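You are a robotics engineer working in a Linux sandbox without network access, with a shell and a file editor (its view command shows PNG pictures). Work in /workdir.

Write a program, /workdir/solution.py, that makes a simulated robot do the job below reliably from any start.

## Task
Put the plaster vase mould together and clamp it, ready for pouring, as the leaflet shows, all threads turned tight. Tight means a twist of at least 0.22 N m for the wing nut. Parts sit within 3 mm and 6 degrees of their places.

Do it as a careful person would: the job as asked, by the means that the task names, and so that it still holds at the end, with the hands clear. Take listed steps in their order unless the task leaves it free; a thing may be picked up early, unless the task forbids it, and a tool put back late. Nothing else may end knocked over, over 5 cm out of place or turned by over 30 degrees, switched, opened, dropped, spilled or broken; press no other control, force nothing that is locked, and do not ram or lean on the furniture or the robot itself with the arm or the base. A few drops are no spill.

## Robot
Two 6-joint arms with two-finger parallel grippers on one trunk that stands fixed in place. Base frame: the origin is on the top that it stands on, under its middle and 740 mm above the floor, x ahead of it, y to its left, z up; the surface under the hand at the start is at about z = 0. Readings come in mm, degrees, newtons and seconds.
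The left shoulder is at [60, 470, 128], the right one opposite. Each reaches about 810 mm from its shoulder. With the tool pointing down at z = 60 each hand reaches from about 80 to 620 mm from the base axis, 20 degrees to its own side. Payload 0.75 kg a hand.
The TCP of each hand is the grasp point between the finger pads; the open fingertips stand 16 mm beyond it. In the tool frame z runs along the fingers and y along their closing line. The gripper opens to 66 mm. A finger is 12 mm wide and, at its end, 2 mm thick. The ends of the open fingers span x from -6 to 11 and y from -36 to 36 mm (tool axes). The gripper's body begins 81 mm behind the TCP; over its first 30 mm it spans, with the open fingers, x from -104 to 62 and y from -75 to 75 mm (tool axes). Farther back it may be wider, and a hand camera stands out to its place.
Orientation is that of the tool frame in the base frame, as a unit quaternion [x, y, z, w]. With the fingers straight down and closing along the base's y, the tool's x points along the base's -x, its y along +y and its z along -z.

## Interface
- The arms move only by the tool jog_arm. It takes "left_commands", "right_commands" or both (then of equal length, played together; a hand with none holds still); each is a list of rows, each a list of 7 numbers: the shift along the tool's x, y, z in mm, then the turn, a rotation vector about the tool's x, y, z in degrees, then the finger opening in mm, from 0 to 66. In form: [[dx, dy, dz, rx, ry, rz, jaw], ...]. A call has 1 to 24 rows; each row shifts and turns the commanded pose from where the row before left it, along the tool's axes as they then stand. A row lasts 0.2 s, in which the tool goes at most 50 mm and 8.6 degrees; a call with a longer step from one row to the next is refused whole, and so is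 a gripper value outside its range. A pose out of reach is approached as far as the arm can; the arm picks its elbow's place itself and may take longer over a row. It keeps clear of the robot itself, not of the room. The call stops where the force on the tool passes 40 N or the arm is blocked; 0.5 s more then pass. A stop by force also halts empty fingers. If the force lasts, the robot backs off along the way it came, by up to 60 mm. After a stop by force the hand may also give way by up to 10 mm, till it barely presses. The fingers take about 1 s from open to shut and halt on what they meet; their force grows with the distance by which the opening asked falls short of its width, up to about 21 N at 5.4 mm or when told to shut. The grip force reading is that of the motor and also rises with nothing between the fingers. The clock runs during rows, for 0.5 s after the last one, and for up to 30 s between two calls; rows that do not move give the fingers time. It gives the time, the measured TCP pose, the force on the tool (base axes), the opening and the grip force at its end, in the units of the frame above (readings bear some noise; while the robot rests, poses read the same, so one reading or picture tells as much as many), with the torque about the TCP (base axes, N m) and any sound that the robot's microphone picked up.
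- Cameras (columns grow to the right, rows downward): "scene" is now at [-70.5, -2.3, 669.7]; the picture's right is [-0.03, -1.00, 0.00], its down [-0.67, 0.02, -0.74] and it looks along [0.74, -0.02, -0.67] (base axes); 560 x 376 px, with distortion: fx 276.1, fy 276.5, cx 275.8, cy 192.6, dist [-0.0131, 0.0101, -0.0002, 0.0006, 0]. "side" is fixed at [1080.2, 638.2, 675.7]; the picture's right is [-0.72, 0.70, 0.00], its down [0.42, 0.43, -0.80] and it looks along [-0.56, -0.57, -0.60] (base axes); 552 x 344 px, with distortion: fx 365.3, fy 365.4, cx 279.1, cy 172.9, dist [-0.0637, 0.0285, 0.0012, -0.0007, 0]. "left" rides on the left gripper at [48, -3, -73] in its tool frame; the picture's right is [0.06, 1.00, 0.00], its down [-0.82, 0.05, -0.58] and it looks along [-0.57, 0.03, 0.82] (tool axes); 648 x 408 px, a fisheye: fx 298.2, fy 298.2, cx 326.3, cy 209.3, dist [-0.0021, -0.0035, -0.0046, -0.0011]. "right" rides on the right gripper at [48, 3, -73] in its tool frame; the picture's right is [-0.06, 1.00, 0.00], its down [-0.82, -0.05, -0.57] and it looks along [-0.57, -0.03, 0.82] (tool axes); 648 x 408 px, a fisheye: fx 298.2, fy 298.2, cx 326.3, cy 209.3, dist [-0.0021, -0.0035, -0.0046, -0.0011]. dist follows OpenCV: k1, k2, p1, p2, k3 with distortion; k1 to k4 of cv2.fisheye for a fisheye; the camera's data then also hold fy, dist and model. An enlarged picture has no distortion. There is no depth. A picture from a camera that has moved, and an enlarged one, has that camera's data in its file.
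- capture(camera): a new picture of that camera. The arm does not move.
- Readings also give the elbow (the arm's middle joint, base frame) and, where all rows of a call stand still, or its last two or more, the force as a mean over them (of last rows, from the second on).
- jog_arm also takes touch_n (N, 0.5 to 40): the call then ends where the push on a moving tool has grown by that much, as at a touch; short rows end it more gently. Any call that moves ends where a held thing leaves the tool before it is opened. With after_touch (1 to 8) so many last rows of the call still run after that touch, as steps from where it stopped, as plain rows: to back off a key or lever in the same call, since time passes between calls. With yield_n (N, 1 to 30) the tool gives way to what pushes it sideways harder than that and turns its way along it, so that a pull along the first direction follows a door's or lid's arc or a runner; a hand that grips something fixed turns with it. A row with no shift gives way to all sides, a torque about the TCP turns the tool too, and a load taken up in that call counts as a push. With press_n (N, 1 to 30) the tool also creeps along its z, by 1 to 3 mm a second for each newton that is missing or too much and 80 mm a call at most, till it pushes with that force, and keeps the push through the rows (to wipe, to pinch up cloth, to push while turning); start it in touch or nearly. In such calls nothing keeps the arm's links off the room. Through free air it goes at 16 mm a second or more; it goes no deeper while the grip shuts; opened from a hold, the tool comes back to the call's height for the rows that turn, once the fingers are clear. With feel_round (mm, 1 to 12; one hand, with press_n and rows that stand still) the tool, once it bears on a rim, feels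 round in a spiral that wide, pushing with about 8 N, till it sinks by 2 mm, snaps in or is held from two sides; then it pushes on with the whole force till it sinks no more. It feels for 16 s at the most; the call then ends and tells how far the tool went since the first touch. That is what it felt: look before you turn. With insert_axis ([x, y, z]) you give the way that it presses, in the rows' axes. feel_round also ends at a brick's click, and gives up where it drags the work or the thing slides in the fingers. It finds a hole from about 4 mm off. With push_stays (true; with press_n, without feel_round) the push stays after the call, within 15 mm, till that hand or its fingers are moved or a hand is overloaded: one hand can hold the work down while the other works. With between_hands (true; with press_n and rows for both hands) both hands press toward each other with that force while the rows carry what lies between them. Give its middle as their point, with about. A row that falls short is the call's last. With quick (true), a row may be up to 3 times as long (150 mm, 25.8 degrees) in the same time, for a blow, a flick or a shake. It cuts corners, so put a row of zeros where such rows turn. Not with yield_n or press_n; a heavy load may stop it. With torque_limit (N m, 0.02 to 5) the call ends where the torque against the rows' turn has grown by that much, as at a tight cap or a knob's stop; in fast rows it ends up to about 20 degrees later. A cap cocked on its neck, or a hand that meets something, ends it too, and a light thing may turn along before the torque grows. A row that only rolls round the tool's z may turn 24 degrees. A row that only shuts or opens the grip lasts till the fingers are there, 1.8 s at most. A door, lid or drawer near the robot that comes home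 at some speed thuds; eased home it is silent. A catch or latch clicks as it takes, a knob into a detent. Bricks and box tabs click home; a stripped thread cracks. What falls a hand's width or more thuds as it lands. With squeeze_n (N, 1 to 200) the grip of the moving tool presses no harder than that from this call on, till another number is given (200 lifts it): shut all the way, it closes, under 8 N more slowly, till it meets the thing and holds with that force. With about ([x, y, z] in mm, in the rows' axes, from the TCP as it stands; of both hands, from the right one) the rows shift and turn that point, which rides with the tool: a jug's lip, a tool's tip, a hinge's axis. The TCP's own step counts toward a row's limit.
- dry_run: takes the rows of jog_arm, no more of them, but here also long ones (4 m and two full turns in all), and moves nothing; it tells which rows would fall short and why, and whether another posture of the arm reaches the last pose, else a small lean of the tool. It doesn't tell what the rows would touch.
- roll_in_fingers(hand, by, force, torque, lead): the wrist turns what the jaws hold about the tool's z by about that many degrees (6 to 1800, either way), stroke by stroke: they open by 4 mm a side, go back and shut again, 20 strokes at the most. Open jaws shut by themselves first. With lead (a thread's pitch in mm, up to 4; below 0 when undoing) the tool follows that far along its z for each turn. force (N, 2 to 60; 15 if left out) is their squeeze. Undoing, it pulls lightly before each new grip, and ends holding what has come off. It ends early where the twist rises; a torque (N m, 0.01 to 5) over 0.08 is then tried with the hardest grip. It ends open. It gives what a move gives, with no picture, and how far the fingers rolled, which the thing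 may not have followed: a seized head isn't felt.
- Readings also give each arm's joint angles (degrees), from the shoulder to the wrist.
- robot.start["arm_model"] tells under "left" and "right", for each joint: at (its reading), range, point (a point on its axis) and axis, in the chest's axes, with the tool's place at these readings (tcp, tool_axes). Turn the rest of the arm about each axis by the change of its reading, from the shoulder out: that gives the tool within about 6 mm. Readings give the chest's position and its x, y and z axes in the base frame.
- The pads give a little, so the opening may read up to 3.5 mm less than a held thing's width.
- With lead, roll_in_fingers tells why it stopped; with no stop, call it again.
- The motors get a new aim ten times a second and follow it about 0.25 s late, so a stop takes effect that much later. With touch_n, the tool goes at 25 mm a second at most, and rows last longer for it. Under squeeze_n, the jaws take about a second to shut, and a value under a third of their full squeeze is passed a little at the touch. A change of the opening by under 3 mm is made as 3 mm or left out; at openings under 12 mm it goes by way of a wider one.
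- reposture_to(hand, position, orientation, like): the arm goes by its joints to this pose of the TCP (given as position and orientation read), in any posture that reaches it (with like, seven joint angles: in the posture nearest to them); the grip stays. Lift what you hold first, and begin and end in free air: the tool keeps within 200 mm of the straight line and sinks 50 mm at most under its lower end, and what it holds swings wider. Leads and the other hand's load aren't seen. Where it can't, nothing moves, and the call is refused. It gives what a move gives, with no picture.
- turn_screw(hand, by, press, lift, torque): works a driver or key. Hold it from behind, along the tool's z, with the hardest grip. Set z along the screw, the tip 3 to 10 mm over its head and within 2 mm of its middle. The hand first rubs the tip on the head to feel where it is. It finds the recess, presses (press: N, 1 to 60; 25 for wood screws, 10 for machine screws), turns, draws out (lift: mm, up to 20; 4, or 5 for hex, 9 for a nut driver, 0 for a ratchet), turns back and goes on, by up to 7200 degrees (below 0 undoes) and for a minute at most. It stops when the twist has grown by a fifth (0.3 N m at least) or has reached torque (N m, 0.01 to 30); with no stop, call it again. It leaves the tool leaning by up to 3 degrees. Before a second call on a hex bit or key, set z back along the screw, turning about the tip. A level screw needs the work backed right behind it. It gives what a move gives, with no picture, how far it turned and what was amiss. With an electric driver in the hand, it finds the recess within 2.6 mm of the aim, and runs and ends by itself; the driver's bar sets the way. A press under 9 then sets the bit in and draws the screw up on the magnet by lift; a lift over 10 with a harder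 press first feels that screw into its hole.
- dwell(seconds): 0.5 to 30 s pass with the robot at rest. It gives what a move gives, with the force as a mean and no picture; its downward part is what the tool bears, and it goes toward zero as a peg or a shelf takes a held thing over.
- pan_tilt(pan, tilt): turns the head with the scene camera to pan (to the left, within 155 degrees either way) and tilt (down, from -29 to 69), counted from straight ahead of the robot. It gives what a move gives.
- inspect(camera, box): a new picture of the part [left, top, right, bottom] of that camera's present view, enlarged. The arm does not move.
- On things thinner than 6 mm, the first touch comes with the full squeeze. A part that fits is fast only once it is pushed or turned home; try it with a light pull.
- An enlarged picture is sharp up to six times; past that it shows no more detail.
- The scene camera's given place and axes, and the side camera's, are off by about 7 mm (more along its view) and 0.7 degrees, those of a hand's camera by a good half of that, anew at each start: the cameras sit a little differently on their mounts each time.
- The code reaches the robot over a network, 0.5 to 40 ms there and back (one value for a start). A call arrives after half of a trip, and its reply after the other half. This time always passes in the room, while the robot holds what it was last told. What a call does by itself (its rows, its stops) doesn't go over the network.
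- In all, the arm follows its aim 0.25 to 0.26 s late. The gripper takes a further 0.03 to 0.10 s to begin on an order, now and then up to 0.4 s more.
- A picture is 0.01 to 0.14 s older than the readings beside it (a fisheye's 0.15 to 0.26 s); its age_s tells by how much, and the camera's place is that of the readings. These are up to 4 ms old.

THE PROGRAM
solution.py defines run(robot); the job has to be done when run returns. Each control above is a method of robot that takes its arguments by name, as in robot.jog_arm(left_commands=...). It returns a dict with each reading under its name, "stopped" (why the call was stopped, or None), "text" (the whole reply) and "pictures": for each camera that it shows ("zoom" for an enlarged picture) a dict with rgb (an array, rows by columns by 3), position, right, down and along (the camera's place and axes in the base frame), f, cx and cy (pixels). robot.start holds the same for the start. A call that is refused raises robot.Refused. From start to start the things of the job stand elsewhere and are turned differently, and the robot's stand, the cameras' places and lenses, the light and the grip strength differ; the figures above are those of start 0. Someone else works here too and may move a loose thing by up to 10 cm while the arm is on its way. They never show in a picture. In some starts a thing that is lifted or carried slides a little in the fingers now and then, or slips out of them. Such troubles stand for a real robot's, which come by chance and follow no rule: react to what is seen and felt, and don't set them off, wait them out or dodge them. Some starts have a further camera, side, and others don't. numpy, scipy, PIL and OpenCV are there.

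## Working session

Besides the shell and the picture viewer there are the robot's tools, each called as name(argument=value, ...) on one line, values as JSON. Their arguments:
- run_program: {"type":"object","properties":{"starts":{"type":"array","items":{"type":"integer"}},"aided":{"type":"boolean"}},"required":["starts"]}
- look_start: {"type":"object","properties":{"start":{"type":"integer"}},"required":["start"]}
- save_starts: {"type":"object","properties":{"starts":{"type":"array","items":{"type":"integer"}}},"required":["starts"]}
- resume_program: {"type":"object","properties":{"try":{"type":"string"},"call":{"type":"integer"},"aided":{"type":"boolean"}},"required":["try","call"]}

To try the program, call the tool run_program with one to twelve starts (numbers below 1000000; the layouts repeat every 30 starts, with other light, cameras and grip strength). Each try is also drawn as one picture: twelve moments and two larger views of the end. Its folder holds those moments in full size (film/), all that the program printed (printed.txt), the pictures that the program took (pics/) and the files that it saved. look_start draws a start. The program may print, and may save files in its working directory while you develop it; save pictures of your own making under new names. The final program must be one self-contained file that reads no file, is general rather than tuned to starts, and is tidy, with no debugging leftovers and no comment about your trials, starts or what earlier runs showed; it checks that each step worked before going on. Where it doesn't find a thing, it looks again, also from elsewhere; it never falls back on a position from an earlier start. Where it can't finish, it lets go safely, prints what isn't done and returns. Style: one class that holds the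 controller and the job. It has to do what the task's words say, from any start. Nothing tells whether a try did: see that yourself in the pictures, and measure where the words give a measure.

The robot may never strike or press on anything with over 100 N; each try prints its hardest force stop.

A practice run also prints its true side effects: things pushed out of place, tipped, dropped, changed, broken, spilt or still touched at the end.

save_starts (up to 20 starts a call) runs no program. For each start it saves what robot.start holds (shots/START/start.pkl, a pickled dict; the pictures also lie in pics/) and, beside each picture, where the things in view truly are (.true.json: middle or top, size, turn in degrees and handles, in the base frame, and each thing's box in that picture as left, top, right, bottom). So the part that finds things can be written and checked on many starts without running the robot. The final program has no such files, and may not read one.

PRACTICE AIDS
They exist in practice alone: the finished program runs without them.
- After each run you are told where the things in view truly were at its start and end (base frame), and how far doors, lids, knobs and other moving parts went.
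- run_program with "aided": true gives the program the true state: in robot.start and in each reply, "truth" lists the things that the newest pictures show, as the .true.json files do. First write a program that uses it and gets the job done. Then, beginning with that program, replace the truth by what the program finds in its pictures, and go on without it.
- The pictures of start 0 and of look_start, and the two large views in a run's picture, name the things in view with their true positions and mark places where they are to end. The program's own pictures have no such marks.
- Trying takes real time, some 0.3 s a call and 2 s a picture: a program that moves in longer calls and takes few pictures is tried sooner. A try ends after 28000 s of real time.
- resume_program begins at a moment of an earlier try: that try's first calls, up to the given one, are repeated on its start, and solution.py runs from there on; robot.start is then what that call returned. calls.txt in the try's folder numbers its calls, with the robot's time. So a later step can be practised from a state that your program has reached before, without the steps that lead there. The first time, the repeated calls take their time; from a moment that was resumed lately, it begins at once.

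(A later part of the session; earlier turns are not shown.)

View /workdir/view/a.png

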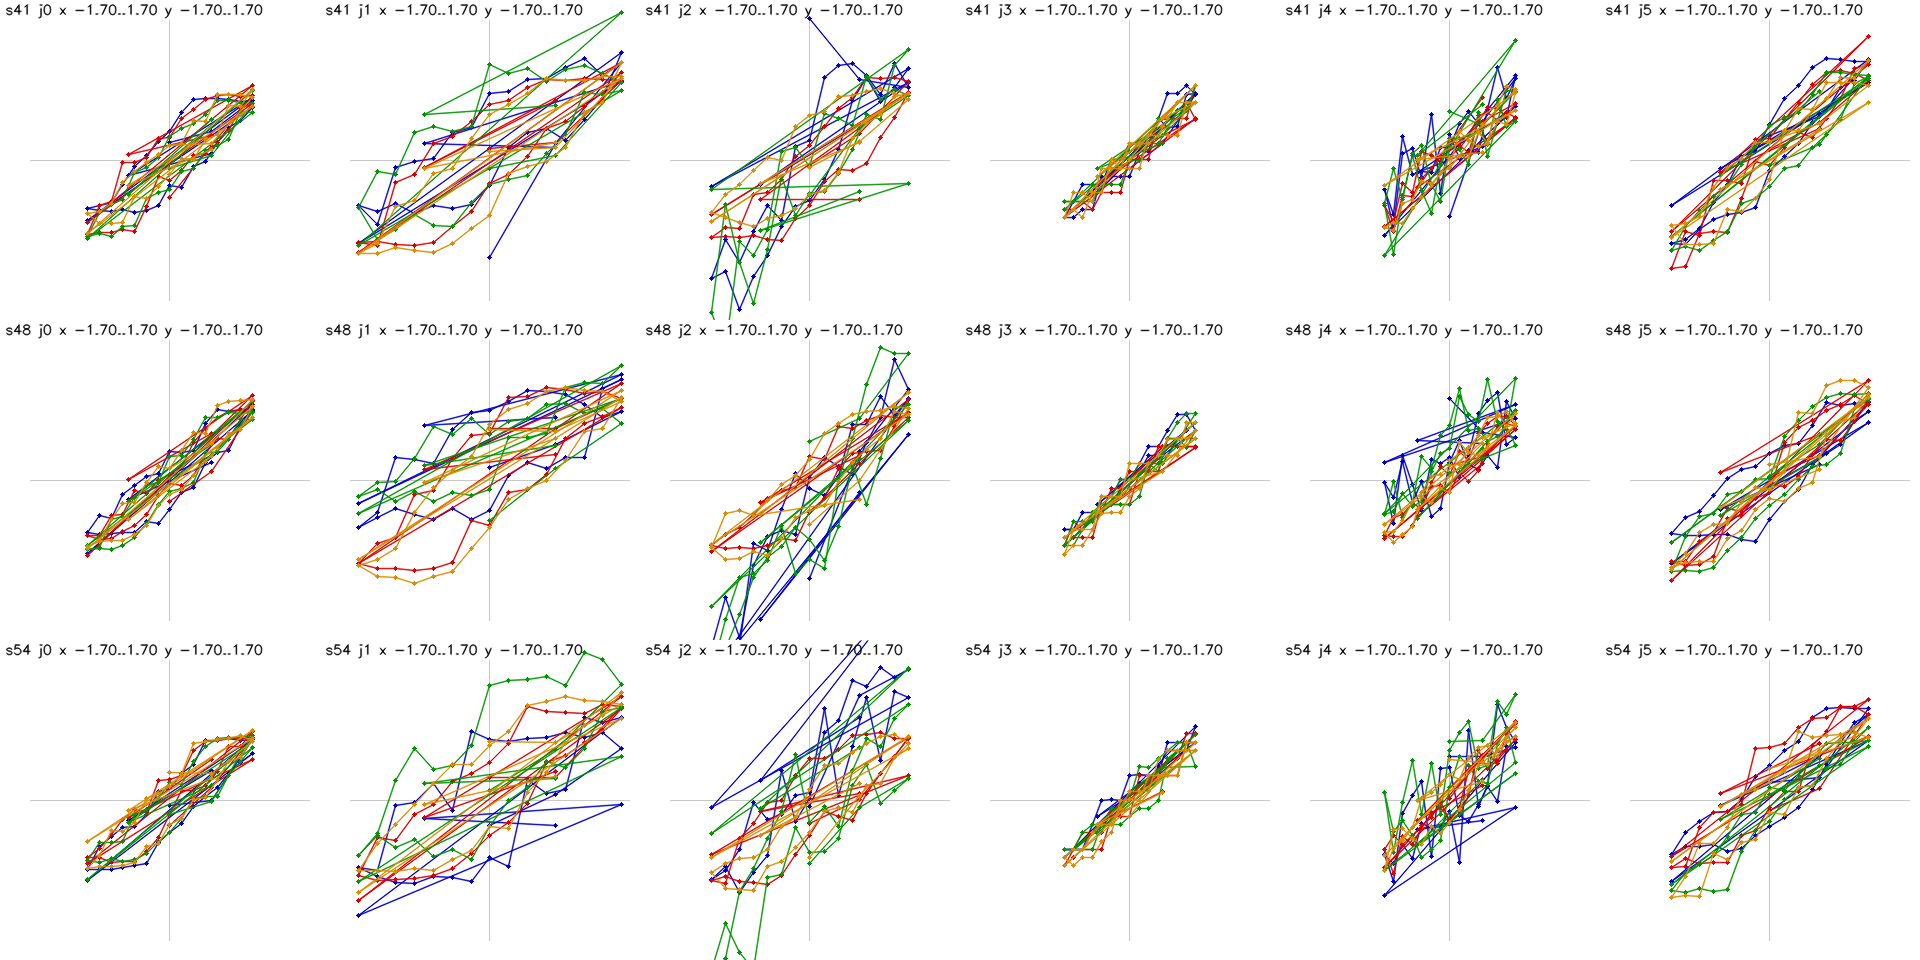

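```bash
cd /workdir && wc -l src/*.py && cat src/00_head.py src/10_geom.py src/30_arm.py
```

```text
    14 src/00_head.py
    73 src/10_geom.py
    61 src/20_mesh.py
   108 src/25_models.py
    94 src/30_arm.py
   210 src/40_vision.py
   171 src/45_find.py
   129 src/50_room.py
    85 src/52_grips.py
   248 src/55_plan.py
    53 src/57_calibration.py
   325 src/60_job.py
   239 src/62_handle.py
   125 src/64_steps.py
     4 src/70_run.py
  1939 total
"""Puts the plaster vase mould together and clamps it, as the leaflet shows."""
from collections import Counter
from types import SimpleNamespace as Record

import cv2
import numpy as np
from numpy import radians as rad
from numpy.linalg import inv, norm
from scipy.spatial import ConvexHull
from scipy.spatial.transform import Rotation

UP = np.array([0.0, 0.0, 1.0])


# ---------------------------------------------------------------- frames (mm, radians, 4 x 4 poses)

def rot(axis, angle):
    """Rotation matrix about an axis, given as 'x', 'y', 'z' or a unit vector."""
    if isinstance(axis, str):
        axis = np.eye(3)["xyz".index(axis)]
    return cv2.Rodrigues(np.asarray(axis, float) * angle)[0]


def pose(R=None, p=(0, 0, 0)):
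    T = np.eye(4)
    T[:3, 3] = p
    if R is not None:
        T[:3, :3] = R
    return T


def apply(T, points):
    return np.asarray(points, float) @ T[:3, :3].T + T[:3, 3]


def unit(v):
    return v / np.maximum(norm(v, axis=-1, keepdims=True), 1e-9)


def rotvec(R):
    return Rotation.from_matrix(R).as_rotvec()


def nudged(T, d):
    """T shifted by d[:3] and turned about its own origin by d[3:], both in the outer axes."""
    return pose(cv2.Rodrigues(np.asarray(d[3:], float))[0] @ T[:3, :3], T[:3, 3] + d[:3])


def offset(T, origin):
    """The nudge that takes origin to T."""
    return np.r_[T[:3, 3] - origin[:3, 3], rotvec(T[:3, :3] @ origin[:3, :3].T)]


def shifted(T, shift):
    return pose(T[:3, :3], T[:3, 3] + shift)


def raised(T, height):
    return shifted(T, UP * height)


def yawed(angle, p=(0, 0, 0)):
    return pose(rot("z", angle), p)


def yaw_of(T):
    return np.arctan2(T[1, 0], T[0, 0])


def lean_of(T):
    """Angle between the pose's z and the vertical."""
    return np.arccos(np.clip(T[2, 2], -1, 1))


def wrapped(angle, period=2 * np.pi):
    return (angle + period / 2) % period - period / 2



def between(first, last, part):
    return nudged(first, part * offset(last, first))


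def steps_between(first, last, stride, turn):
    """How many steps of at most stride (mm) and turn (degrees) lead from one pose to another."""
    d = offset(last, first)
    return int(max(norm(d[:3]) / stride, norm(d[3:]) / rad(turn))) + 1


# ---------------------------------------------------------------- the arms' kinematics

HANDS = ("left", "right")
SHOULDER = {"left": np.array([59.9, 469.9, 128.0]), "right": np.array([59.9, -470.1, 128.0])}
UPPER_ARM, FOREARM, WRIST = np.array([59.55, 0.0, 300.0]), 300.0, 199.7
JOINT_SIGNS = {"left": np.array([-1, 1, 1, -1, 1, -1]), "right": np.ones(6)}
DOWNWARD = np.diag([-1.0, 1.0, -1.0])
JOINT_LOW, JOINT_HIGH, FULL_SPAN = rad([-165, -95, 8, -165, 16, -165]), rad([165, 68, 170, 165, 123, 165]), 596.0


def turns(axis, angles):
    """Poses that turn about the axis 0, 1 or 2 by an array of angles."""
    angles = np.asarray(angles, float)
    T = np.tile(np.eye(4), (*angles.shape, 1, 1))
    i, j = (axis + 1) % 3, (axis + 2) % 3
    T[..., i, i] = T[..., j, j] = np.cos(angles)
    T[..., j, i], T[..., i, j] = np.sin(angles), -np.sin(angles)
    return T


def links(hand, q):
    """Poses of the elbow, the wrist and the tool at the joint angles q."""
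    elbow = pose(None, SHOULDER[hand]) @ turns(2, q[0]) @ turns(1, q[1]) @ pose(None, UPPER_ARM)
    wrist = elbow @ turns(1, q[2] - np.pi / 2) @ pose(None, (FOREARM, 0, 0))
    tool = wrist @ turns(0, q[3]) @ turns(1, q[4]) @ turns(0, q[5]) @ pose(None, (WRIST, 0, 0)) @ turns(1, np.pi / 2)
    return elbow, wrist, tool


def tool_at(hand, q):
    return links(hand, q)[2]


def joints_for(hand, T):
    """Joint angles for one tool pose or an array of them, with the arm stretched where it is too short."""
    wrist = T[..., :3, 3] - T[..., :3, 2] * WRIST - SHOULDER[hand]
    upper, bend = norm(UPPER_ARM), np.arctan2(UPPER_ARM[0], UPPER_ARM[2])
    span = np.clip(norm(wrist, axis=-1), 30, upper + FOREARM - 1e-6)
    waist = np.arctan2(wrist[..., 1], wrist[..., 0])
    shoulder = (np.arctan2(norm(wrist[..., :2], axis=-1), wrist[..., 2]) - bend
                - np.arccos((upper ** 2 + span ** 2 - FOREARM ** 2) / (2 * upper * span)))
    elbow = np.pi + bend - np.arccos((upper ** 2 + FOREARM ** 2 - span ** 2) / (2 * upper * FOREARM))
    M = turns(1, np.pi / 2 - shoulder - elbow) @ turns(2, -waist) @ T @ turns(1, -np.pi / 2)
    return np.stack([waist, shoulder, elbow, np.arctan2(M[..., 1, 0], -M[..., 2, 0]),
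                     np.arccos(np.clip(M[..., 0, 0], -1, 1)), np.arctan2(M[..., 0, 1], M[..., 0, 2])], axis=-1)


def pointing(hand, p, roll=0.0, tilt=0.0):
    """A tool pose at p, tilted away from the shoulder; at no roll the camera is on the shoulder's side."""
    away = np.arctan2(*(p - SHOULDER[hand])[1::-1])
    return pose(rot("z", away) @ rot("y", -tilt) @ DOWNWARD @ rot("z", roll), p)


def read_joints(reading, hand):
    """Joint angles from a reading: the orientation from its joints, the place from its finer TCP position."""
    q = rad(np.delete(reading[hand + "_joint angles"], 2)) * JOINT_SIGNS[hand]
    return joints_for(hand, pose(tool_at(hand, q)[:3, :3], reading[hand + "_position"]))


def true_links(arm, q):
    """Where the elbow, the wrist and the tool of a calibrated arm truly are when its joints read q."""
    return [arm.stand @ T for T in links(arm.hand, (q + arm.zeros).T)]


def true_joints(arm, T):
    return joints_for(arm.hand, inv(arm.stand) @ T) - arm.zeros


def span_of(arm, T):
    """Distance from the shoulder to the wrist."""
    return norm(T[..., :3, 3] - WRIST * T[..., :3, 2] - apply(arm.stand, SHOULDER[arm.hand]), axis=-1)


def within_reach(arm, T):
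    """Tool poses, leant about their own points as far as the arm's length asks."""
    out = T[..., :3, 3] - apply(arm.stand, SHOULDER[arm.hand])
    far, ahead = norm(out, axis=-1, keepdims=True), T[..., :3, 2]
    most = np.arccos(np.clip((far ** 2 + WRIST ** 2 - (FULL_SPAN - 0.5) ** 2) / (2 * far * WRIST), -1, 1))
    excess = np.arccos(np.clip(np.sum(ahead * out / far, axis=-1, keepdims=True), -1, 1)) - most
    leant = T.copy()
    leant[..., :3, :3] = Rotation.from_rotvec(unit(np.cross(ahead, out)) * np.maximum(excess, 0)).as_matrix() @ T[..., :3, :3]
    return leant


def backed(T, distance):
    """A tool pose drawn back along its fingers."""
    return T @ pose(None, (0, 0, -distance))


def sag(hand, q):
    """How far the soft joints come to rest from their command under the arm's weight."""
    _, wrist, tool = (norm(T[:2, 3] - SHOULDER[hand][:2]) for T in links(hand, q))
    return rad([0, 0.1 + 0.002 * tool, 0.5, 0, 0.002 * (tool - wrist), 0])
```

```bash
cd /workdir && cat src/60_job.py src/62_handle.py
```

```text
# ---------------------------------------------------------------- the job

class Trouble(Exception):
    """A step has not gone as it should."""


class MouldJob:
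    """Drives the two arms and puts the mould together."""

    DEAD_BAND = rad([0.32, 0.7, 0.45, 0.14, 0.15, 0.36])
    NOTICEABLE = rad([0.035, 0.035, 0.045, 0.1, 0.08, 0.2])
    BETWEEN_WINGS, CLEAR_OF_WINGS, STROKE_END, TIGHT = 26.0, 54.0, rad(125), 0.42
    PATIENCE = 8
    ORDER = ["side"] * 4 + ["hoop", "collar", "yoke", "nut", "nut", "funnel"]

    def __init__(self, robot):
        self.robot = robot
        self.arms = [Record(hand=hand, zeros=np.zeros(6), stand=np.eye(4), errors=None, load=None, grip=None, jaw=60.0,
                            way=np.zeros(6), drift=np.zeros(6), mount=None, mishaps={kind: 0 * GRIPS[kind].cost for kind in GRIPS})
                     for hand in HANDS]
        self.lenses = {name: Record(f=picture["f"], centre=np.array([picture["cx"], picture["cy"]]), size=np.array(picture["rgb"].shape[1::-1]))
                       for name, picture in robot.start["pictures"].items()}
        self.fixtures, self.loose, self.seated = [], [], []
        self.board = self.base = self.scene = self.attempt = None
        self.pulls = 0
        self.note(robot.start)

    # ------------------------------------------------------------ moving

    def note(self, reply):
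        for arm in self.arms:
            if arm.hand + "_position" in reply:
                arm.q, arm.opening = read_joints(reply, arm.hand), reply[arm.hand + "_opening"]
                arm.moment = np.array(reply[arm.hand + "_moment"])
        return reply

    def call(self, control, **arguments):
        return self.note(getattr(self.robot, control)(**arguments))

    def tool(self, arm):
        return true_links(arm, arm.q)[2]

    def take_charge(self, arm):
        """Makes the arm's present pose its commanded one."""
        arm.aim = tool_at(arm.hand, arm.q)
        self.call("reposture_to", hand=arm.hand, position=arm.aim[:3, 3].tolist(),
                  orientation=Rotation.from_matrix(arm.aim[:3, :3]).as_quat().tolist())
        arm.wanted, arm.way = arm.q.copy(), np.zeros(6)

    def rows_to(self, arm, q):
        """Rows that bring the soft joints to rest at q: each is led by its friction and held up against its sag."""
        moving = np.abs(q - arm.wanted) > self.NOTICEABLE
        arm.way[moving], arm.wanted[moving] = np.sign(q - arm.wanted)[moving], q[moving]
        aim = tool_at(arm.hand, arm.wanted - sag(arm.hand, arm.wanted) + arm.drift + arm.way * self.DEAD_BAND)
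        poses = [between(arm.aim, aim, part) for part in np.linspace(0, 1, steps_between(arm.aim, aim, 48, 8.4) + 1)]
        steps, arm.aim = [inv(a) @ b for a, b in zip(poses, poses[1:])], aim
        return [[*step[:3, 3].tolist(), *np.degrees(rotvec(step[:3, :3])).tolist(), arm.jaw] for step in steps]

    def jog(self, arm, rows, **options):
        """Plays rows; gives the reason if they were stopped."""
        for k in range(0, len(rows), 24):
            stopped = self.call("jog_arm", **{arm.hand + "_commands": rows[k:k + 24]}, **options)["stopped"]
            if stopped:
                arm.aim, arm.wanted, arm.way = tool_at(arm.hand, arm.q), arm.q.copy(), np.zeros(6)
                return stopped
        return None

    def follow(self, arm, path, free=True):
        """Goes through postures. In free air, what is missing at the end corrects the lead of the joints that moved."""
        start = arm.wanted.copy()
        stopped = self.jog(arm, [row for q in [*path, path[-1]] for row in self.rows_to(arm, q)])
        if stopped:
            raise Trouble(f"the {arm.hand} arm was stopped: {stopped}")
        if free:
            short = np.clip(arm.wanted - arm.q, -0.02, 0.02) * (arm.wanted != start)
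            arm.drift, arm.wanted = arm.drift + 0.5 * short, arm.wanted - short

    def glide(self, arm, *goals, stride=8, free=True):
        """Takes the tool along straight lines."""
        path, here = [arm.wanted], true_links(arm, arm.wanted)[2]
        for goal in goals:
            path, here = [*path, *line(arm, here, goal, path[-1], stride)], goal
        self.follow(arm, path[1:], free)

    def settle(self, arm, goal, within=1.0, point=PADS):
        """Comes to a pose in stages, each of which corrects the one before, till a point of the tool is there."""
        first = true_links(arm, arm.wanted)[2]
        for part in (0.5, 0.8, 1, 1, 1, 1, 1):
            self.glide(arm, between(first, goal, part), stride=6)
            if part == 1 and norm((apply(self.tool(arm), point) - apply(goal, point)) * (1, 1, 0.5)) < within:
                break

    def press(self, arm, goal, depth, sway):
        """Lowers the tool to a pose and leans on it; a swaying part finds its seat."""
        circles = [(sway * np.sin(part * np.pi) * np.array([np.cos(angle), np.sin(angle), 0]) - UP * depth * min(0.4 + part, 1))
                   for part, angle in zip(np.linspace(0, 1, 17), np.arange(17) * np.pi / 3)]
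        self.glide(arm, *[shifted(goal, shift) for shift in circles], stride=3.5, free=False)

    def travel(self, arm, goal):
        """Takes the tool over everything to a pose."""
        self.follow(arm, route(arm, within_reach(arm, goal), self.ground(arm.load), 0 if arm.errors is not None else 30))

    def set_jaw(self, arm, opening, **options):
        arm.jaw = float(opening)
        self.jog(arm, [[0, 0, 0, 0, 0, 0, arm.jaw]] * 2, **options)

    def roll(self, arm, angle, step, **options):
        """Turns the wrist alone, by at most step degrees a row; tells whether a torque ended that."""
        count, end = int(abs(angle) / rad(step)) + 1, arm.wanted[5] + angle
        arm.aim, arm.wanted[5] = arm.aim @ yawed(angle), end
        rows = [[0, 0, 0, 0, 0, float(np.degrees(angle)) / count, arm.jaw]] * count + [[0, 0, 0, 0, 0, 0, arm.jaw]] * 2
        stopped = self.jog(arm, rows, **options)
        if stopped and "left the tool" in stopped:  # the fingers have merely come off the wings
            self.relax(arm)
            return self.roll(arm, end - arm.wanted[5], step, **options)
        if stopped and "torque" not in stopped:
            raise Trouble(f"the {arm.hand} arm was stopped: {stopped}")
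        return bool(stopped)

    def relax(self, arm):
        """Stops pushing: holds the arm where it is."""
        arm.wanted, arm.way = arm.q.copy(), np.zeros(6)
        self.jog(arm, self.rows_to(arm, arm.q) + self.rows_to(arm, arm.q))

    def park(self, arm):
        """Takes an arm out of the head camera's view."""
        goal = pointing(arm.hand, np.array([300, np.sign(SHOULDER[arm.hand][1]) * 640, 230]))
        if norm(tool_at(arm.hand, arm.q)[:3, 3] - goal[:3, 3]) > 60:
            if self.board is None:
                self.follow(arm, np.linspace(arm.q, joints_for(arm.hand, goal), 20)[1:])
            else:
                self.travel(arm, goal)

    def make_way(self, arm):
        """Parks the other arm."""
        self.park(next(other for other in self.arms if other is not arm))

    # ------------------------------------------------------------ looking

    def things(self, *without):
        every = [*self.fixtures, *([self.base] if self.base else []), *self.seated, *self.loose]
        return [thing for thing in every if not any(thing is other for other in without)]

    def ground(self, *without):
        return terrain(self.things(*without))

    def bodies(self, *without):
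        """What may hide a thing."""
        return [(MESH[thing.kind], thing.pose) for thing in self.things(*without) if thing.kind != "board"]

    def mould(self):
        """The mesh of the base with the parts that sit firmly on it."""
        return mesh(*[placed(inv(self.base.pose) @ thing.pose, (MESH[thing.kind].points, MESH[thing.kind].faces))
                      for thing in (self.base, *[part for part in self.seated if part.tight])])

    def keep_up(self, seen):
        """Takes over the pose in which the base was seen, if it has moved."""
        if norm(offset(seen, self.base.pose) * (1, 1, 0, 0, 0, 100)) > 2.5:
            change = yawed(yaw_of(seen), (*seen[:2, 3], self.base.pose[2, 3])) @ inv(self.base.pose)
            for thing in (self.base, *self.seated):
                thing.pose = change @ thing.pose

    def overview(self):
        """The table as the head's camera sees it, put together from enlarged pictures."""
        for arm in self.arms:
            self.park(arm)
        if self.scene is None:
            self.call("pan_tilt", pan=0, tilt=52)
            whole = view_of(self.call("capture", camera="scene")["pictures"]["scene"])
            corners = project(whole, np.array([(x, y, z) for x in (170, 680) for y in (-570, 560) for z in (0, 90)]))
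            low, high, tile = np.maximum(corners.min(0), 0), np.minimum(corners.max(0), whole.size), np.array([140, 94])
            xs, ys = map(np.linspace, low, high - tile, np.ceil((high - low - 6) / (tile - 6)).astype(int))
            self.scene = Record(pose=whole.pose, boxes=[[int(x), int(y), int(x + tile[0]), int(y + tile[1])] for x in xs for y in ys])
        view = view_of(stitched([self.call("inspect", camera="scene", box=box)["pictures"]["zoom"] for box in self.scene.boxes]))
        view.pose = self.scene.pose
        view.grey = np.median(view.rgb[patch(view, (330, -280, 11), (580, 280, 12)) > 0], axis=0)
        return view

    def find_fixtures(self, view):
        """Finds the board, which also levels the camera, and the leaflet."""
        guesses = [yawed(0, (455, y, 0)) for y in range(-150, 151, 50)]
        board = wide_fit(view, "board", guesses, (20, 20, 12, 0.02, 0.02, 0.03)).pose
        lever = np.eye(6)
        lever[:3, 3:] = np.cross(np.eye(3), board[:3, 3] - view.pose[:3, 3]).T
        doubt, H = np.diag(np.square([7, 7, 7, 0.012, 0.012, 0.012])), lever[2:5]
        tilt = offset(yawed(yaw_of(board), (*board[:2, 3], 0)), board)[2:5]
        camera = nudged(view.pose, doubt @ H.T @ np.linalg.solve(H @ doubt @ H.T + np.diag(np.square([0.3, 5e-4, 5e-4])), tilt))
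        board = camera @ inv(view.pose) @ board
        view.pose = self.scene.pose = camera
        self.board = yawed(yaw_of(board), (*board[:2, 3], 0))
        guesses = [yawed(rad(a), (x, y, 0)) for a in (-3, 0, 3) for x in range(140, 201, 10) for y in range(-180, 181, 60)]
        leaflet = wide_fit(view, "leaflet", guesses, (10, 20, 0.5, 0.002, 0.002, 0.03)).pose
        self.fixtures = [Record(kind="board", pose=self.board), Record(kind="fittings", pose=self.board), Record(kind="leaflet", pose=leaflet)]

    def follow_board(self, view):
        """Keeps up with the board, which creeps when the base is drawn over it."""
        found = wide_fit(view, "board", [self.board], (10, 10, 0.5, 0.002, 0.002, 0.02)).pose
        change = yawed(yaw_of(found), (*found[:2, 3], 0)) @ inv(self.board)
        self.board = change @ self.board
        for thing in [*self.fixtures[:2], *self.loose]:
            thing.pose = change @ thing.pose

    def missing(self, kind):
        return COUNT[kind] - sum(thing.kind == kind for thing in self.things())

    def forget(self, thing):
        self.loose, self.seated = ([other for other in things if other is not thing] for things in (self.loose, self.seated))

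    def find_missing(self, view):
        """Adds the things that a view shows and that aren't known yet."""
        for kind in filter(self.missing, COUNT):
            others = self.bodies(*[self.fixtures[1]] * (kind in ("yoke", "funnel")))
            for T in search(view, kind, self.missing(kind), self.board, others):
                thing = Record(kind=kind, pose=grounded(view.pose[:3, 3], kind, T, self.board))
                if kind == "base":
                    self.base = thing
                else:
                    self.loose.append(thing)

    def follow_mould(self, view):
        """Keeps up with the mould, should it have been moved."""
        others = self.bodies(self.base, *self.seated)
        found = track(view, self.mould(), self.base.pose, (3, 3, 0.5, 0.003, 0.003, 0.03), others, 600)
        if found.score < SEEN:
            guesses = [self.base.pose @ yawed(rad(a), (0, y, 0)) for a in range(-48, 49, 8) for y in (-60, 0, 60)]
            small = around(view, self.base.pose[:3, 3], 260, 0.8)
            found = max([found] + [track(view, self.mould(), T, (8, 8, 0.5, 0.003, 0.003, 0.1), others, 600)
                                   for T in slide(small, self.mould(), guesses, 100, others, 6)], key=lambda found: found.score)
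        if found.score > NEAR_SEEN:
            self.keep_up(found.pose)
        elif not self.seated:
            self.base = None

    def survey(self):
        """Brings the places of all things up to date from the head's camera."""
        view = self.overview()
        if self.board is None:
            self.find_fixtures(view)
        elif self.base is None:
            self.follow_board(view)
        else:
            self.follow_mould(view)
        for thing in list(self.loose):
            found = locate(view, thing.kind, [thing.pose], 8, self.bodies(thing, self.fixtures[1]), 0.1, 1)
            if found.score < SEEN and found.share > 0.25:
                self.forget(thing)
            elif found.score > SEEN and norm(offset(found.pose, thing.pose)[:3]) > 8:
                thing.pose = grounded(view.pose[:3, 3], thing.kind, found.pose, self.board)
        self.find_missing(view)

    def look_around(self):
        """Looks with the hands' cameras for what the head's camera doesn't show."""
        spots = [apply(self.board, (x, y, BOARD_TOP)) for x in (110, -90) for y in (-330, -110, 110, 330)]
        for spot in sorted(spots, key=lambda spot: norm(spot - self.base.pose[:3, 3] - (100, 0, 0))):
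            arm = min(self.arms, key=lambda arm: norm(SHOULDER[arm.hand] - spot))
            postures = viewpoints(arm, spot, (280, 360), self.ground())
            if len(postures) and any(map(self.missing, COUNT)):
                self.make_way(arm)
                arm.jaw = 66.0
                self.travel(arm, true_links(arm, min(postures, key=lambda q: camera_at(arm, q)[2, 2]))[2])
                self.call("dwell", seconds=0.5)
                view = self.look(arm, spot + arc(170, 0, rad(np.arange(0, 360, 45))))
                view.grey = np.median(view.rgb[silhouette(view, MESH["board"], self.board) > silhouette(view, *view.blockers[0])], axis=0)
                self.find_missing(view)

    def look(self, arm, points):
        """A picture of some points from the hand's camera."""
        camera, lens = camera_at(arm, arm.q), self.lenses[arm.hand]
        seen = apply(inv(camera), points)
        pixels = lens.centre + lens.f * unit(seen[:, :2]) * np.arctan2(norm(seen[:, :2], axis=1), seen[:, 2])[:, None]
        most = np.minimum(lens.f * np.array([0.8, 0.64]), lens.size / 2 - 8)
        low, high = np.clip([pixels.min(0) - 12, pixels.max(0) + 12], lens.centre - most, lens.centre + most)
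< truncated lines 275-297 >
...best.score > SEEN else view.pose

    def calibrate(self, arm):
        """Learns the errors of an arm's readings by looking at the base from the most telling postures."""
        if arm.mount is None:
            self.measure_mount(arm)
        base, sightings, arm.jaw = self.base.pose, [], 66.0
        errors, doubt = solve_errors(arm, sightings, base)
        options = list(viewpoints(arm, apply(base, (0, 0, 45)), (230, 360), self.ground()))

        def news(q):
            J = sight_error(arm, errors, q, inv(camera_at(arm, q)) @ base, base)[1]
            return np.linalg.slogdet(SIGHT_NOISE + J @ doubt @ J.T)[1] - 0.15 * np.abs(q - arm.q).sum()

        for _ in range(min(9, len(options))):
            self.travel(arm, true_links(arm, options.pop(np.argmax([news(q) for q in options])))[2])
            self.call("dwell", seconds=0.5)
            reach = (50, 30, 15)[min(len(sightings), 2)]
            view = self.look_at(arm, self.base, 0.6 * reach)
            guesses = [raised(base, z * reach) @ yawed(rad(a)) for z in (-0.4, 0, 0.4) for a in (-5, 0, 5)]
            found = locate(view, "base", guesses, reach, self.bodies(self.base), 0.1, 5)
            if found.score > SEEN:
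                sightings.append((arm.q, inv(view.pose) @ found.pose, inv(found.certainty) + SIGHT_NOISE))
                errors, doubt = solve_errors(arm, sightings, base)
                vars(arm).update(vars(with_errors(arm, errors)))
            if len(sightings) == 5:
                arm.errors = errors
                return
        raise Trouble(f"the {arm.hand} hand's camera doesn't find the base")

    def find_near(self, arm, thing, reach):
        """Corrects a loose thing's pose from the hand's camera; gives the pose as that camera sees it."""
        view = self.look_at(arm, thing, reach)
        middle = pose(None, apply(thing.pose, MESH[thing.kind].middle))
        nut, turn = thing.kind == "nut", {"nut": 15, "side": 7}.get(thing.kind, 3)
        variants = [thing.pose @ yawed(rad(a)) for a in (-20, 0, 20)] if nut else [raised(thing.pose, z) for z in (-4, 0, 4)]
        guesses = [middle @ yawed(rad(a)) @ inv(middle) @ T for T in variants for a in (-turn, 0, turn)]
        found = locate(view, thing.kind, guesses, reach, self.bodies(thing, self.fixtures[1]), 0.2 if nut else 0.03)
        if found.score < NEAR_SEEN:
            if thing is not self.base:
                self.forget(thing)
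            raise Trouble(f"the {thing.kind} isn't where it was")
        thing.pose = grounded(view.pose[:3, 3], thing.kind, found.pose, self.board)
        return found.pose

    def find_held(self, arm, view):
        """Finds how the thing in a hand lies between the fingers; it may have slid or turned there."""
        thing, tool, body = arm.load, self.tool(arm), MESH[arm.load.kind]
        if not self.grips_something(arm, arm.grip):
            raise Trouble(f"the {thing.kind} has slipped out of the fingers")
        pads, others, expected = tool @ pose(None, PADS), self.bodies(thing), tool @ inv(arm.grip.tool)
        changes = [np.eye(4), raised(np.eye(4), 3), raised(np.eye(4), 6)]
        changes += [pose(rot(axis, rad(sign * turn))) for turn in (9, 18, 30, 45) for sign in (1, -1)
                    for axis in ("yxz" if thing.kind == "nut" else "yx" if turn < 20 else "y")]
        best = Record(pose=expected, score=SEEN if edge_points(view, body, expected, others).share < 0.25 else 0.0)
        for k, change in enumerate(changes):
            found = track(view, body, pads @ change @ inv(pads) @ expected, (3, 3, 3, 0.1, 0.1, 0.1), others)
            found.score *= (found.share > 0.18) * (1 - k / 200)
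            best = max(best, found, key=lambda found: found.score)
            if best.score > (0.68 if thing.kind == "nut" else 0.58):
                break
        if best.score < NEAR_SEEN:
            raise Trouble(f"the {thing.kind} isn't seen in the hand")
        thing.pose, arm.grip.tool = best.pose, inv(best.pose) @ tool

    def held_points(self, arm):
        return apply(self.tool(arm) @ inv(arm.grip.tool), MESH[arm.load.kind].points)

    def find_mould(self, view):
        """The base's pose as a hand's camera sees it."""
        spread, whole, known = (4, 4, 3, 0.02, 0.02, 0.03), self.mould(), self.base.pose
        others = self.bodies(self.base, *self.seated)
        starts = [known, track(view, MESH["base"], known, spread, self.bodies(self.base), 600).pose,
                  *slide(view, whole, [known @ yawed(rad(a)) for a in (-2, 0, 2)], 9, others, 2)]
        best = max((fit([view], whole, T, spread, others, (16, 11, 8, 5, 3), known, 600) for T in starts), key=lambda found: found.score)
        if best.score < NEAR_SEEN:
            raise Trouble("the mould isn't where it was")
        self.keep_up(best.pose)
        return best.pose

    def look_over_mould(self, arm, thing):
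        self.call("dwell", seconds=0.5)
        points = self.held_points(arm) if thing is arm.load else apply(thing.pose, MESH[thing.kind].points)
        return self.look(arm, np.vstack([points, apply(self.base.pose, MESH["base"].points)]))

    def check_over_mould(self, arm):
        """Measures the thing in the hand and the mould in one picture; gives the base's pose."""
        view = self.look_over_mould(arm, arm.load)
        self.find_held(arm, view)
        return self.find_mould(view)

    # ------------------------------------------------------------ handling

    def reach_for(self, thing, choose):
        """Brings a hand over a thing, as the move that choose gives asks; gives the move and the tool's pose for the grip."""
        move = None
        for _ in range(4):
            move = move or choose()
            if move is None:
                raise Trouble(f"no hand can take the {thing.kind} where it has to go")
            arm, before = move.arm, thing.pose
            self.make_way(arm)
            arm.jaw, self.attempt = 66.0, (arm, move.family, alike(GRIPS[move.family], move.grip))
            self.travel(arm, backed(thing.pose @ move.approach, STAND_OFF))
            self.call("dwell", seconds=0.5)
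            seen = self.find_near(arm, thing, 20)
            tools, ground = np.array([before, thing.pose]) @ move.approach, self.ground(thing)
            costs = strain(arm, tools) + room_costs(arm, tools, move.grip.opening, ground)
            if not costs[1] < costs[0] + 2.5:
                move = None
            elif norm(offset(tools[1], tools[0]) * (1, 1, 1, 50, 50, 50)) < 20:
                return move, seen @ move.approach
        raise Trouble(f"the {thing.kind} can't be taken")

    @staticmethod
    def grips_something(arm, grip):
        return arm.opening > min(grip.width / 4, 2.5)

    def grasp(self, arm, goal, grip):
        arm.jaw = float(grip.opening)
        self.settle(arm, backed(goal, 20), 2.5)
        self.settle(arm, goal, 1.5)
        self.set_jaw(arm, 0)
        if not self.grips_something(arm, grip) or arm.opening > grip.width + 9:
            self.let_go(arm, grip.opening)
            raise Trouble("the fingers have not closed on the thing")

    def pick(self, thing, goals):
        """Lifts a thing with the hand and the grip that suit its way to the goals."""
        move, goal = self.reach_for(thing, lambda: next_move(self.arms, thing.kind, thing.pose, goals, self.ground(thing), self.board))
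        arm = move.arm
        self.grasp(arm, goal, move.grip)
        arm.load, arm.grip, arm.origin = thing, move.grip, goal
        self.glide(arm, raised(goal, 25), stride=6, free=False)
        self.call("dwell", seconds=0.5)
        self.find_held(arm, self.look(arm, self.held_points(arm)))
        arm.grip.opening = min(max(arm.grip.opening, arm.opening + 10), 66)
        return arm

    def let_go(self, arm, opening, back=STAND_OFF):
        """Eases off, opens the fingers and draws back."""
        self.relax(arm)
        self.set_jaw(arm, opening)
        arm.load = None
        self.glide(arm, backed(self.tool(arm), back))

    def set_down(self, arm, target, rest):
        """Puts what a hand holds on the board in a pose from which it comes to rest in another."""
        thing = arm.load
        self.travel(arm, raised(target, 25) @ arm.grip.tool)
        self.call("dwell", seconds=0.5)
        self.find_held(arm, self.look(arm, self.held_points(arm)))
        self.settle(arm, raised(target, 7) @ arm.grip.tool, 1.5)
        self.glide(arm, raised(target, -3.5) @ arm.grip.tool, stride=3, free=False)
        thing.pose = rest
        self.let_go(arm, arm.grip.opening)

    def start_thread(self, arm, on_rod):
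        """Turns a nut that lies on its rod, pulls lightly and tells whether the thread holds it."""
        turned = [on_rod @ yawed(rad(-a)) for a in range(25, 301, 25)]
        self.glide(arm, *[raised(T, -4) @ arm.grip.tool for T in turned], free=False)
        self.glide(arm, raised(turned[-1], 7) @ arm.grip.tool, stride=3, free=False)
        try:
            base = self.check_over_mould(arm)
        except Trouble:  # in doubt it is left on the rod, where it is looked at again
            return True
        return apply(inv(base), arm.load.pose[:3, 3])[2] < SEAT["nut"][0] + 1.5

    def insert(self, arm, place):
        """Lowers the part in a hand into a place on the base and checks that it is there; a new try makes up for the last one's miss."""
        thing, lead = arm.load, np.zeros(3)
        hover, entry = (place @ pose(None, shift) for shift in APPROACH[thing.kind])
        middle = MESH[thing.kind].middle * (1, 1, 0)
        for sway in (1.5, 2, 3, 4):
            self.travel(arm, self.base.pose @ hover @ arm.grip.tool)
            base = shifted(self.check_over_mould(arm), lead)
            tool, ground = raised(self.base.pose @ place @ arm.grip.tool, SMALL_DROP)[None], self.ground(thing)
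            if not strain(arm, tool)[0] + seating_costs(arm, thing.kind, self.base.pose @ place, tool, arm.grip.width, ground)[0] < 12:
                raise Trouble(f"the {thing.kind} has turned in the fingers")
            self.settle(arm, base @ entry @ arm.grip.tool, 0.6 if thing.kind in ("nut", "funnel") else 0.9, apply(inv(arm.grip.tool), middle))
            self.press(arm, base @ place @ arm.grip.tool, 4 if thing.kind == "nut" else 7, sway)
            seat = self.check_over_mould(arm) @ place
            if misfit(thing.kind, thing.pose, seat) < 1.5 and (thing.kind != "nut" or self.start_thread(arm, seat)):
                return
            lead += 0.6 * np.clip(apply(seat, middle) - apply(thing.pose, middle), -3, 3) * (1, 1, 0)
            self.glide(arm, raised(self.tool(arm), hover[2, 3] - place[2, 3]), stride=4)
        raise Trouble(f"the {thing.kind} doesn't go into its seat")

    def seat(self, arm, target):
        """Puts the part in a hand into the mould and checks that it stays there."""
        thing, place = arm.load, inv(self.base.pose) @ target
        if thing.kind == "nut":
            place = place @ yawed(true_joints(arm, target @ arm.grip.tool)[5] + rad(150))
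        self.insert(arm, place)
        if thing.kind == "nut":
            self.let_go(arm, self.CLEAR_OF_WINGS, 5)
        else:
            self.let_go(arm, arm.grip.opening)
            view = self.look_over_mould(arm, thing)
            base = self.find_mould(view)
            found = track(view, MESH[thing.kind], base @ place, (2, 2, 2, 0.04, 0.04, 0.04), self.bodies(thing))
            if found.score < NEAR_SEEN or misfit(thing.kind, found.pose, base @ place) > 1:
                raise Trouble(f"the {thing.kind} doesn't sit right")
        thing.pose, thing.tight, thing.missed = self.base.pose @ place, thing.kind != "nut", False
        self.forget(thing)
        self.seated.append(thing)

    def stroke(self, arm, step):
        """Turns a nut by its wings as far as the wrist goes; tells whether it has become tight."""
        self.set_jaw(arm, self.BETWEEN_WINGS)
        self.roll(arm, rad(4), 3)
        friction, tight = arm.moment[2], False
        while not tight and arm.wanted[5] < self.STROKE_END - rad(5):
            if self.roll(arm, self.STROKE_END - arm.wanted[5], step, torque_limit=0.12):
                for _ in range(8):
                    self.roll(arm, rad(4), 3)
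                    if tight := arm.moment[2] - friction > self.TIGHT:
                        break
        self.roll(arm, rad(-12), 7)
        self.set_jaw(arm, self.CLEAR_OF_WINGS)
        return tight

    def find_on_rod(self, arm, nut):
        """Measures a nut's height and turn on its rod; gives its pose as the hand's camera sees it, and the way left to the yoke."""
        view = self.look_over_mould(arm, nut)
        base, place = self.find_mould(view), inv(self.base.pose) @ nut.pose
        guesses = [base @ raised(place, z) @ yawed(rad(a)) for a in range(0, 180, 10) for z in (0, -2.5)]
        found = locate(view, "nut", guesses, 3, self.bodies(nut), 0.02, 6)
        seen = inv(base) @ found.pose
        if found.score < NEAR_SEEN or norm(seen[:2, 3] - place[:2, 3]) > 2.5:
            if nut.missed:
                self.forget(nut)
            nut.missed = True
            raise Trouble("the nut isn't seen on its rod")
        nut.missed = False
        nut.pose = self.base.pose @ yawed(yaw_of(seen), (*place[:2, 3], seen[2, 3]))
        return base @ inv(self.base.pose) @ nut.pose, seen[2, 3] - YOKE_SEAT - YOKE_HEIGHT

    def tighten(self, nut):
        """Runs a started nut down its rod till it is tight."""
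        def astride(arm, T, near):
            """The tool's pose with a finger on each side of the wings, and the wrist's roll within a quarter turn of near."""
            tool = pose(T[:3, :3] @ DOWNWARD, (*T[:2, 3], T[2, 3] + 21))
            roll = true_joints(arm, tool)[5]
            return tool @ yawed(near + wrapped(roll - near, np.pi) - roll) @ pose(None, (-2, 0, 0))

        arm = min(self.arms, key=lambda arm: strain(arm, astride(arm, nut.pose, 0)[None])[0] + norm(self.tool(arm)[:3, 3] - nut.pose[:3, 3]) / 100)
        if norm(self.tool(arm)[:3, 3] - nut.pose[:3, 3]) > 40:
            self.make_way(arm)
            arm.jaw = self.CLEAR_OF_WINGS
            self.travel(arm, raised(astride(arm, nut.pose, 0), 25))
        tight = False
        for _ in range(8):
            seen, left = self.find_on_rod(arm, nut)
            if tight and left < 2.8:
                nut.tight = True
                return self.glide(arm, backed(self.tool(arm), STAND_OFF))
            if tight:
                raise Trouble("the nut is stuck above the yoke")
            goal = astride(arm, seen, rad(-30))
            self.roll(arm, true_joints(arm, goal)[5] - arm.wanted[5], 22)
            self.settle(arm, goal, 1.2)
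            for k in range(4):
                if k:
                    self.roll(arm, rad(-188), 22)
                if tight := self.stroke(arm, 18 if left - 0.63 * k > 3 else 9):
                    break
        raise Trouble("the nut doesn't become tight")
```

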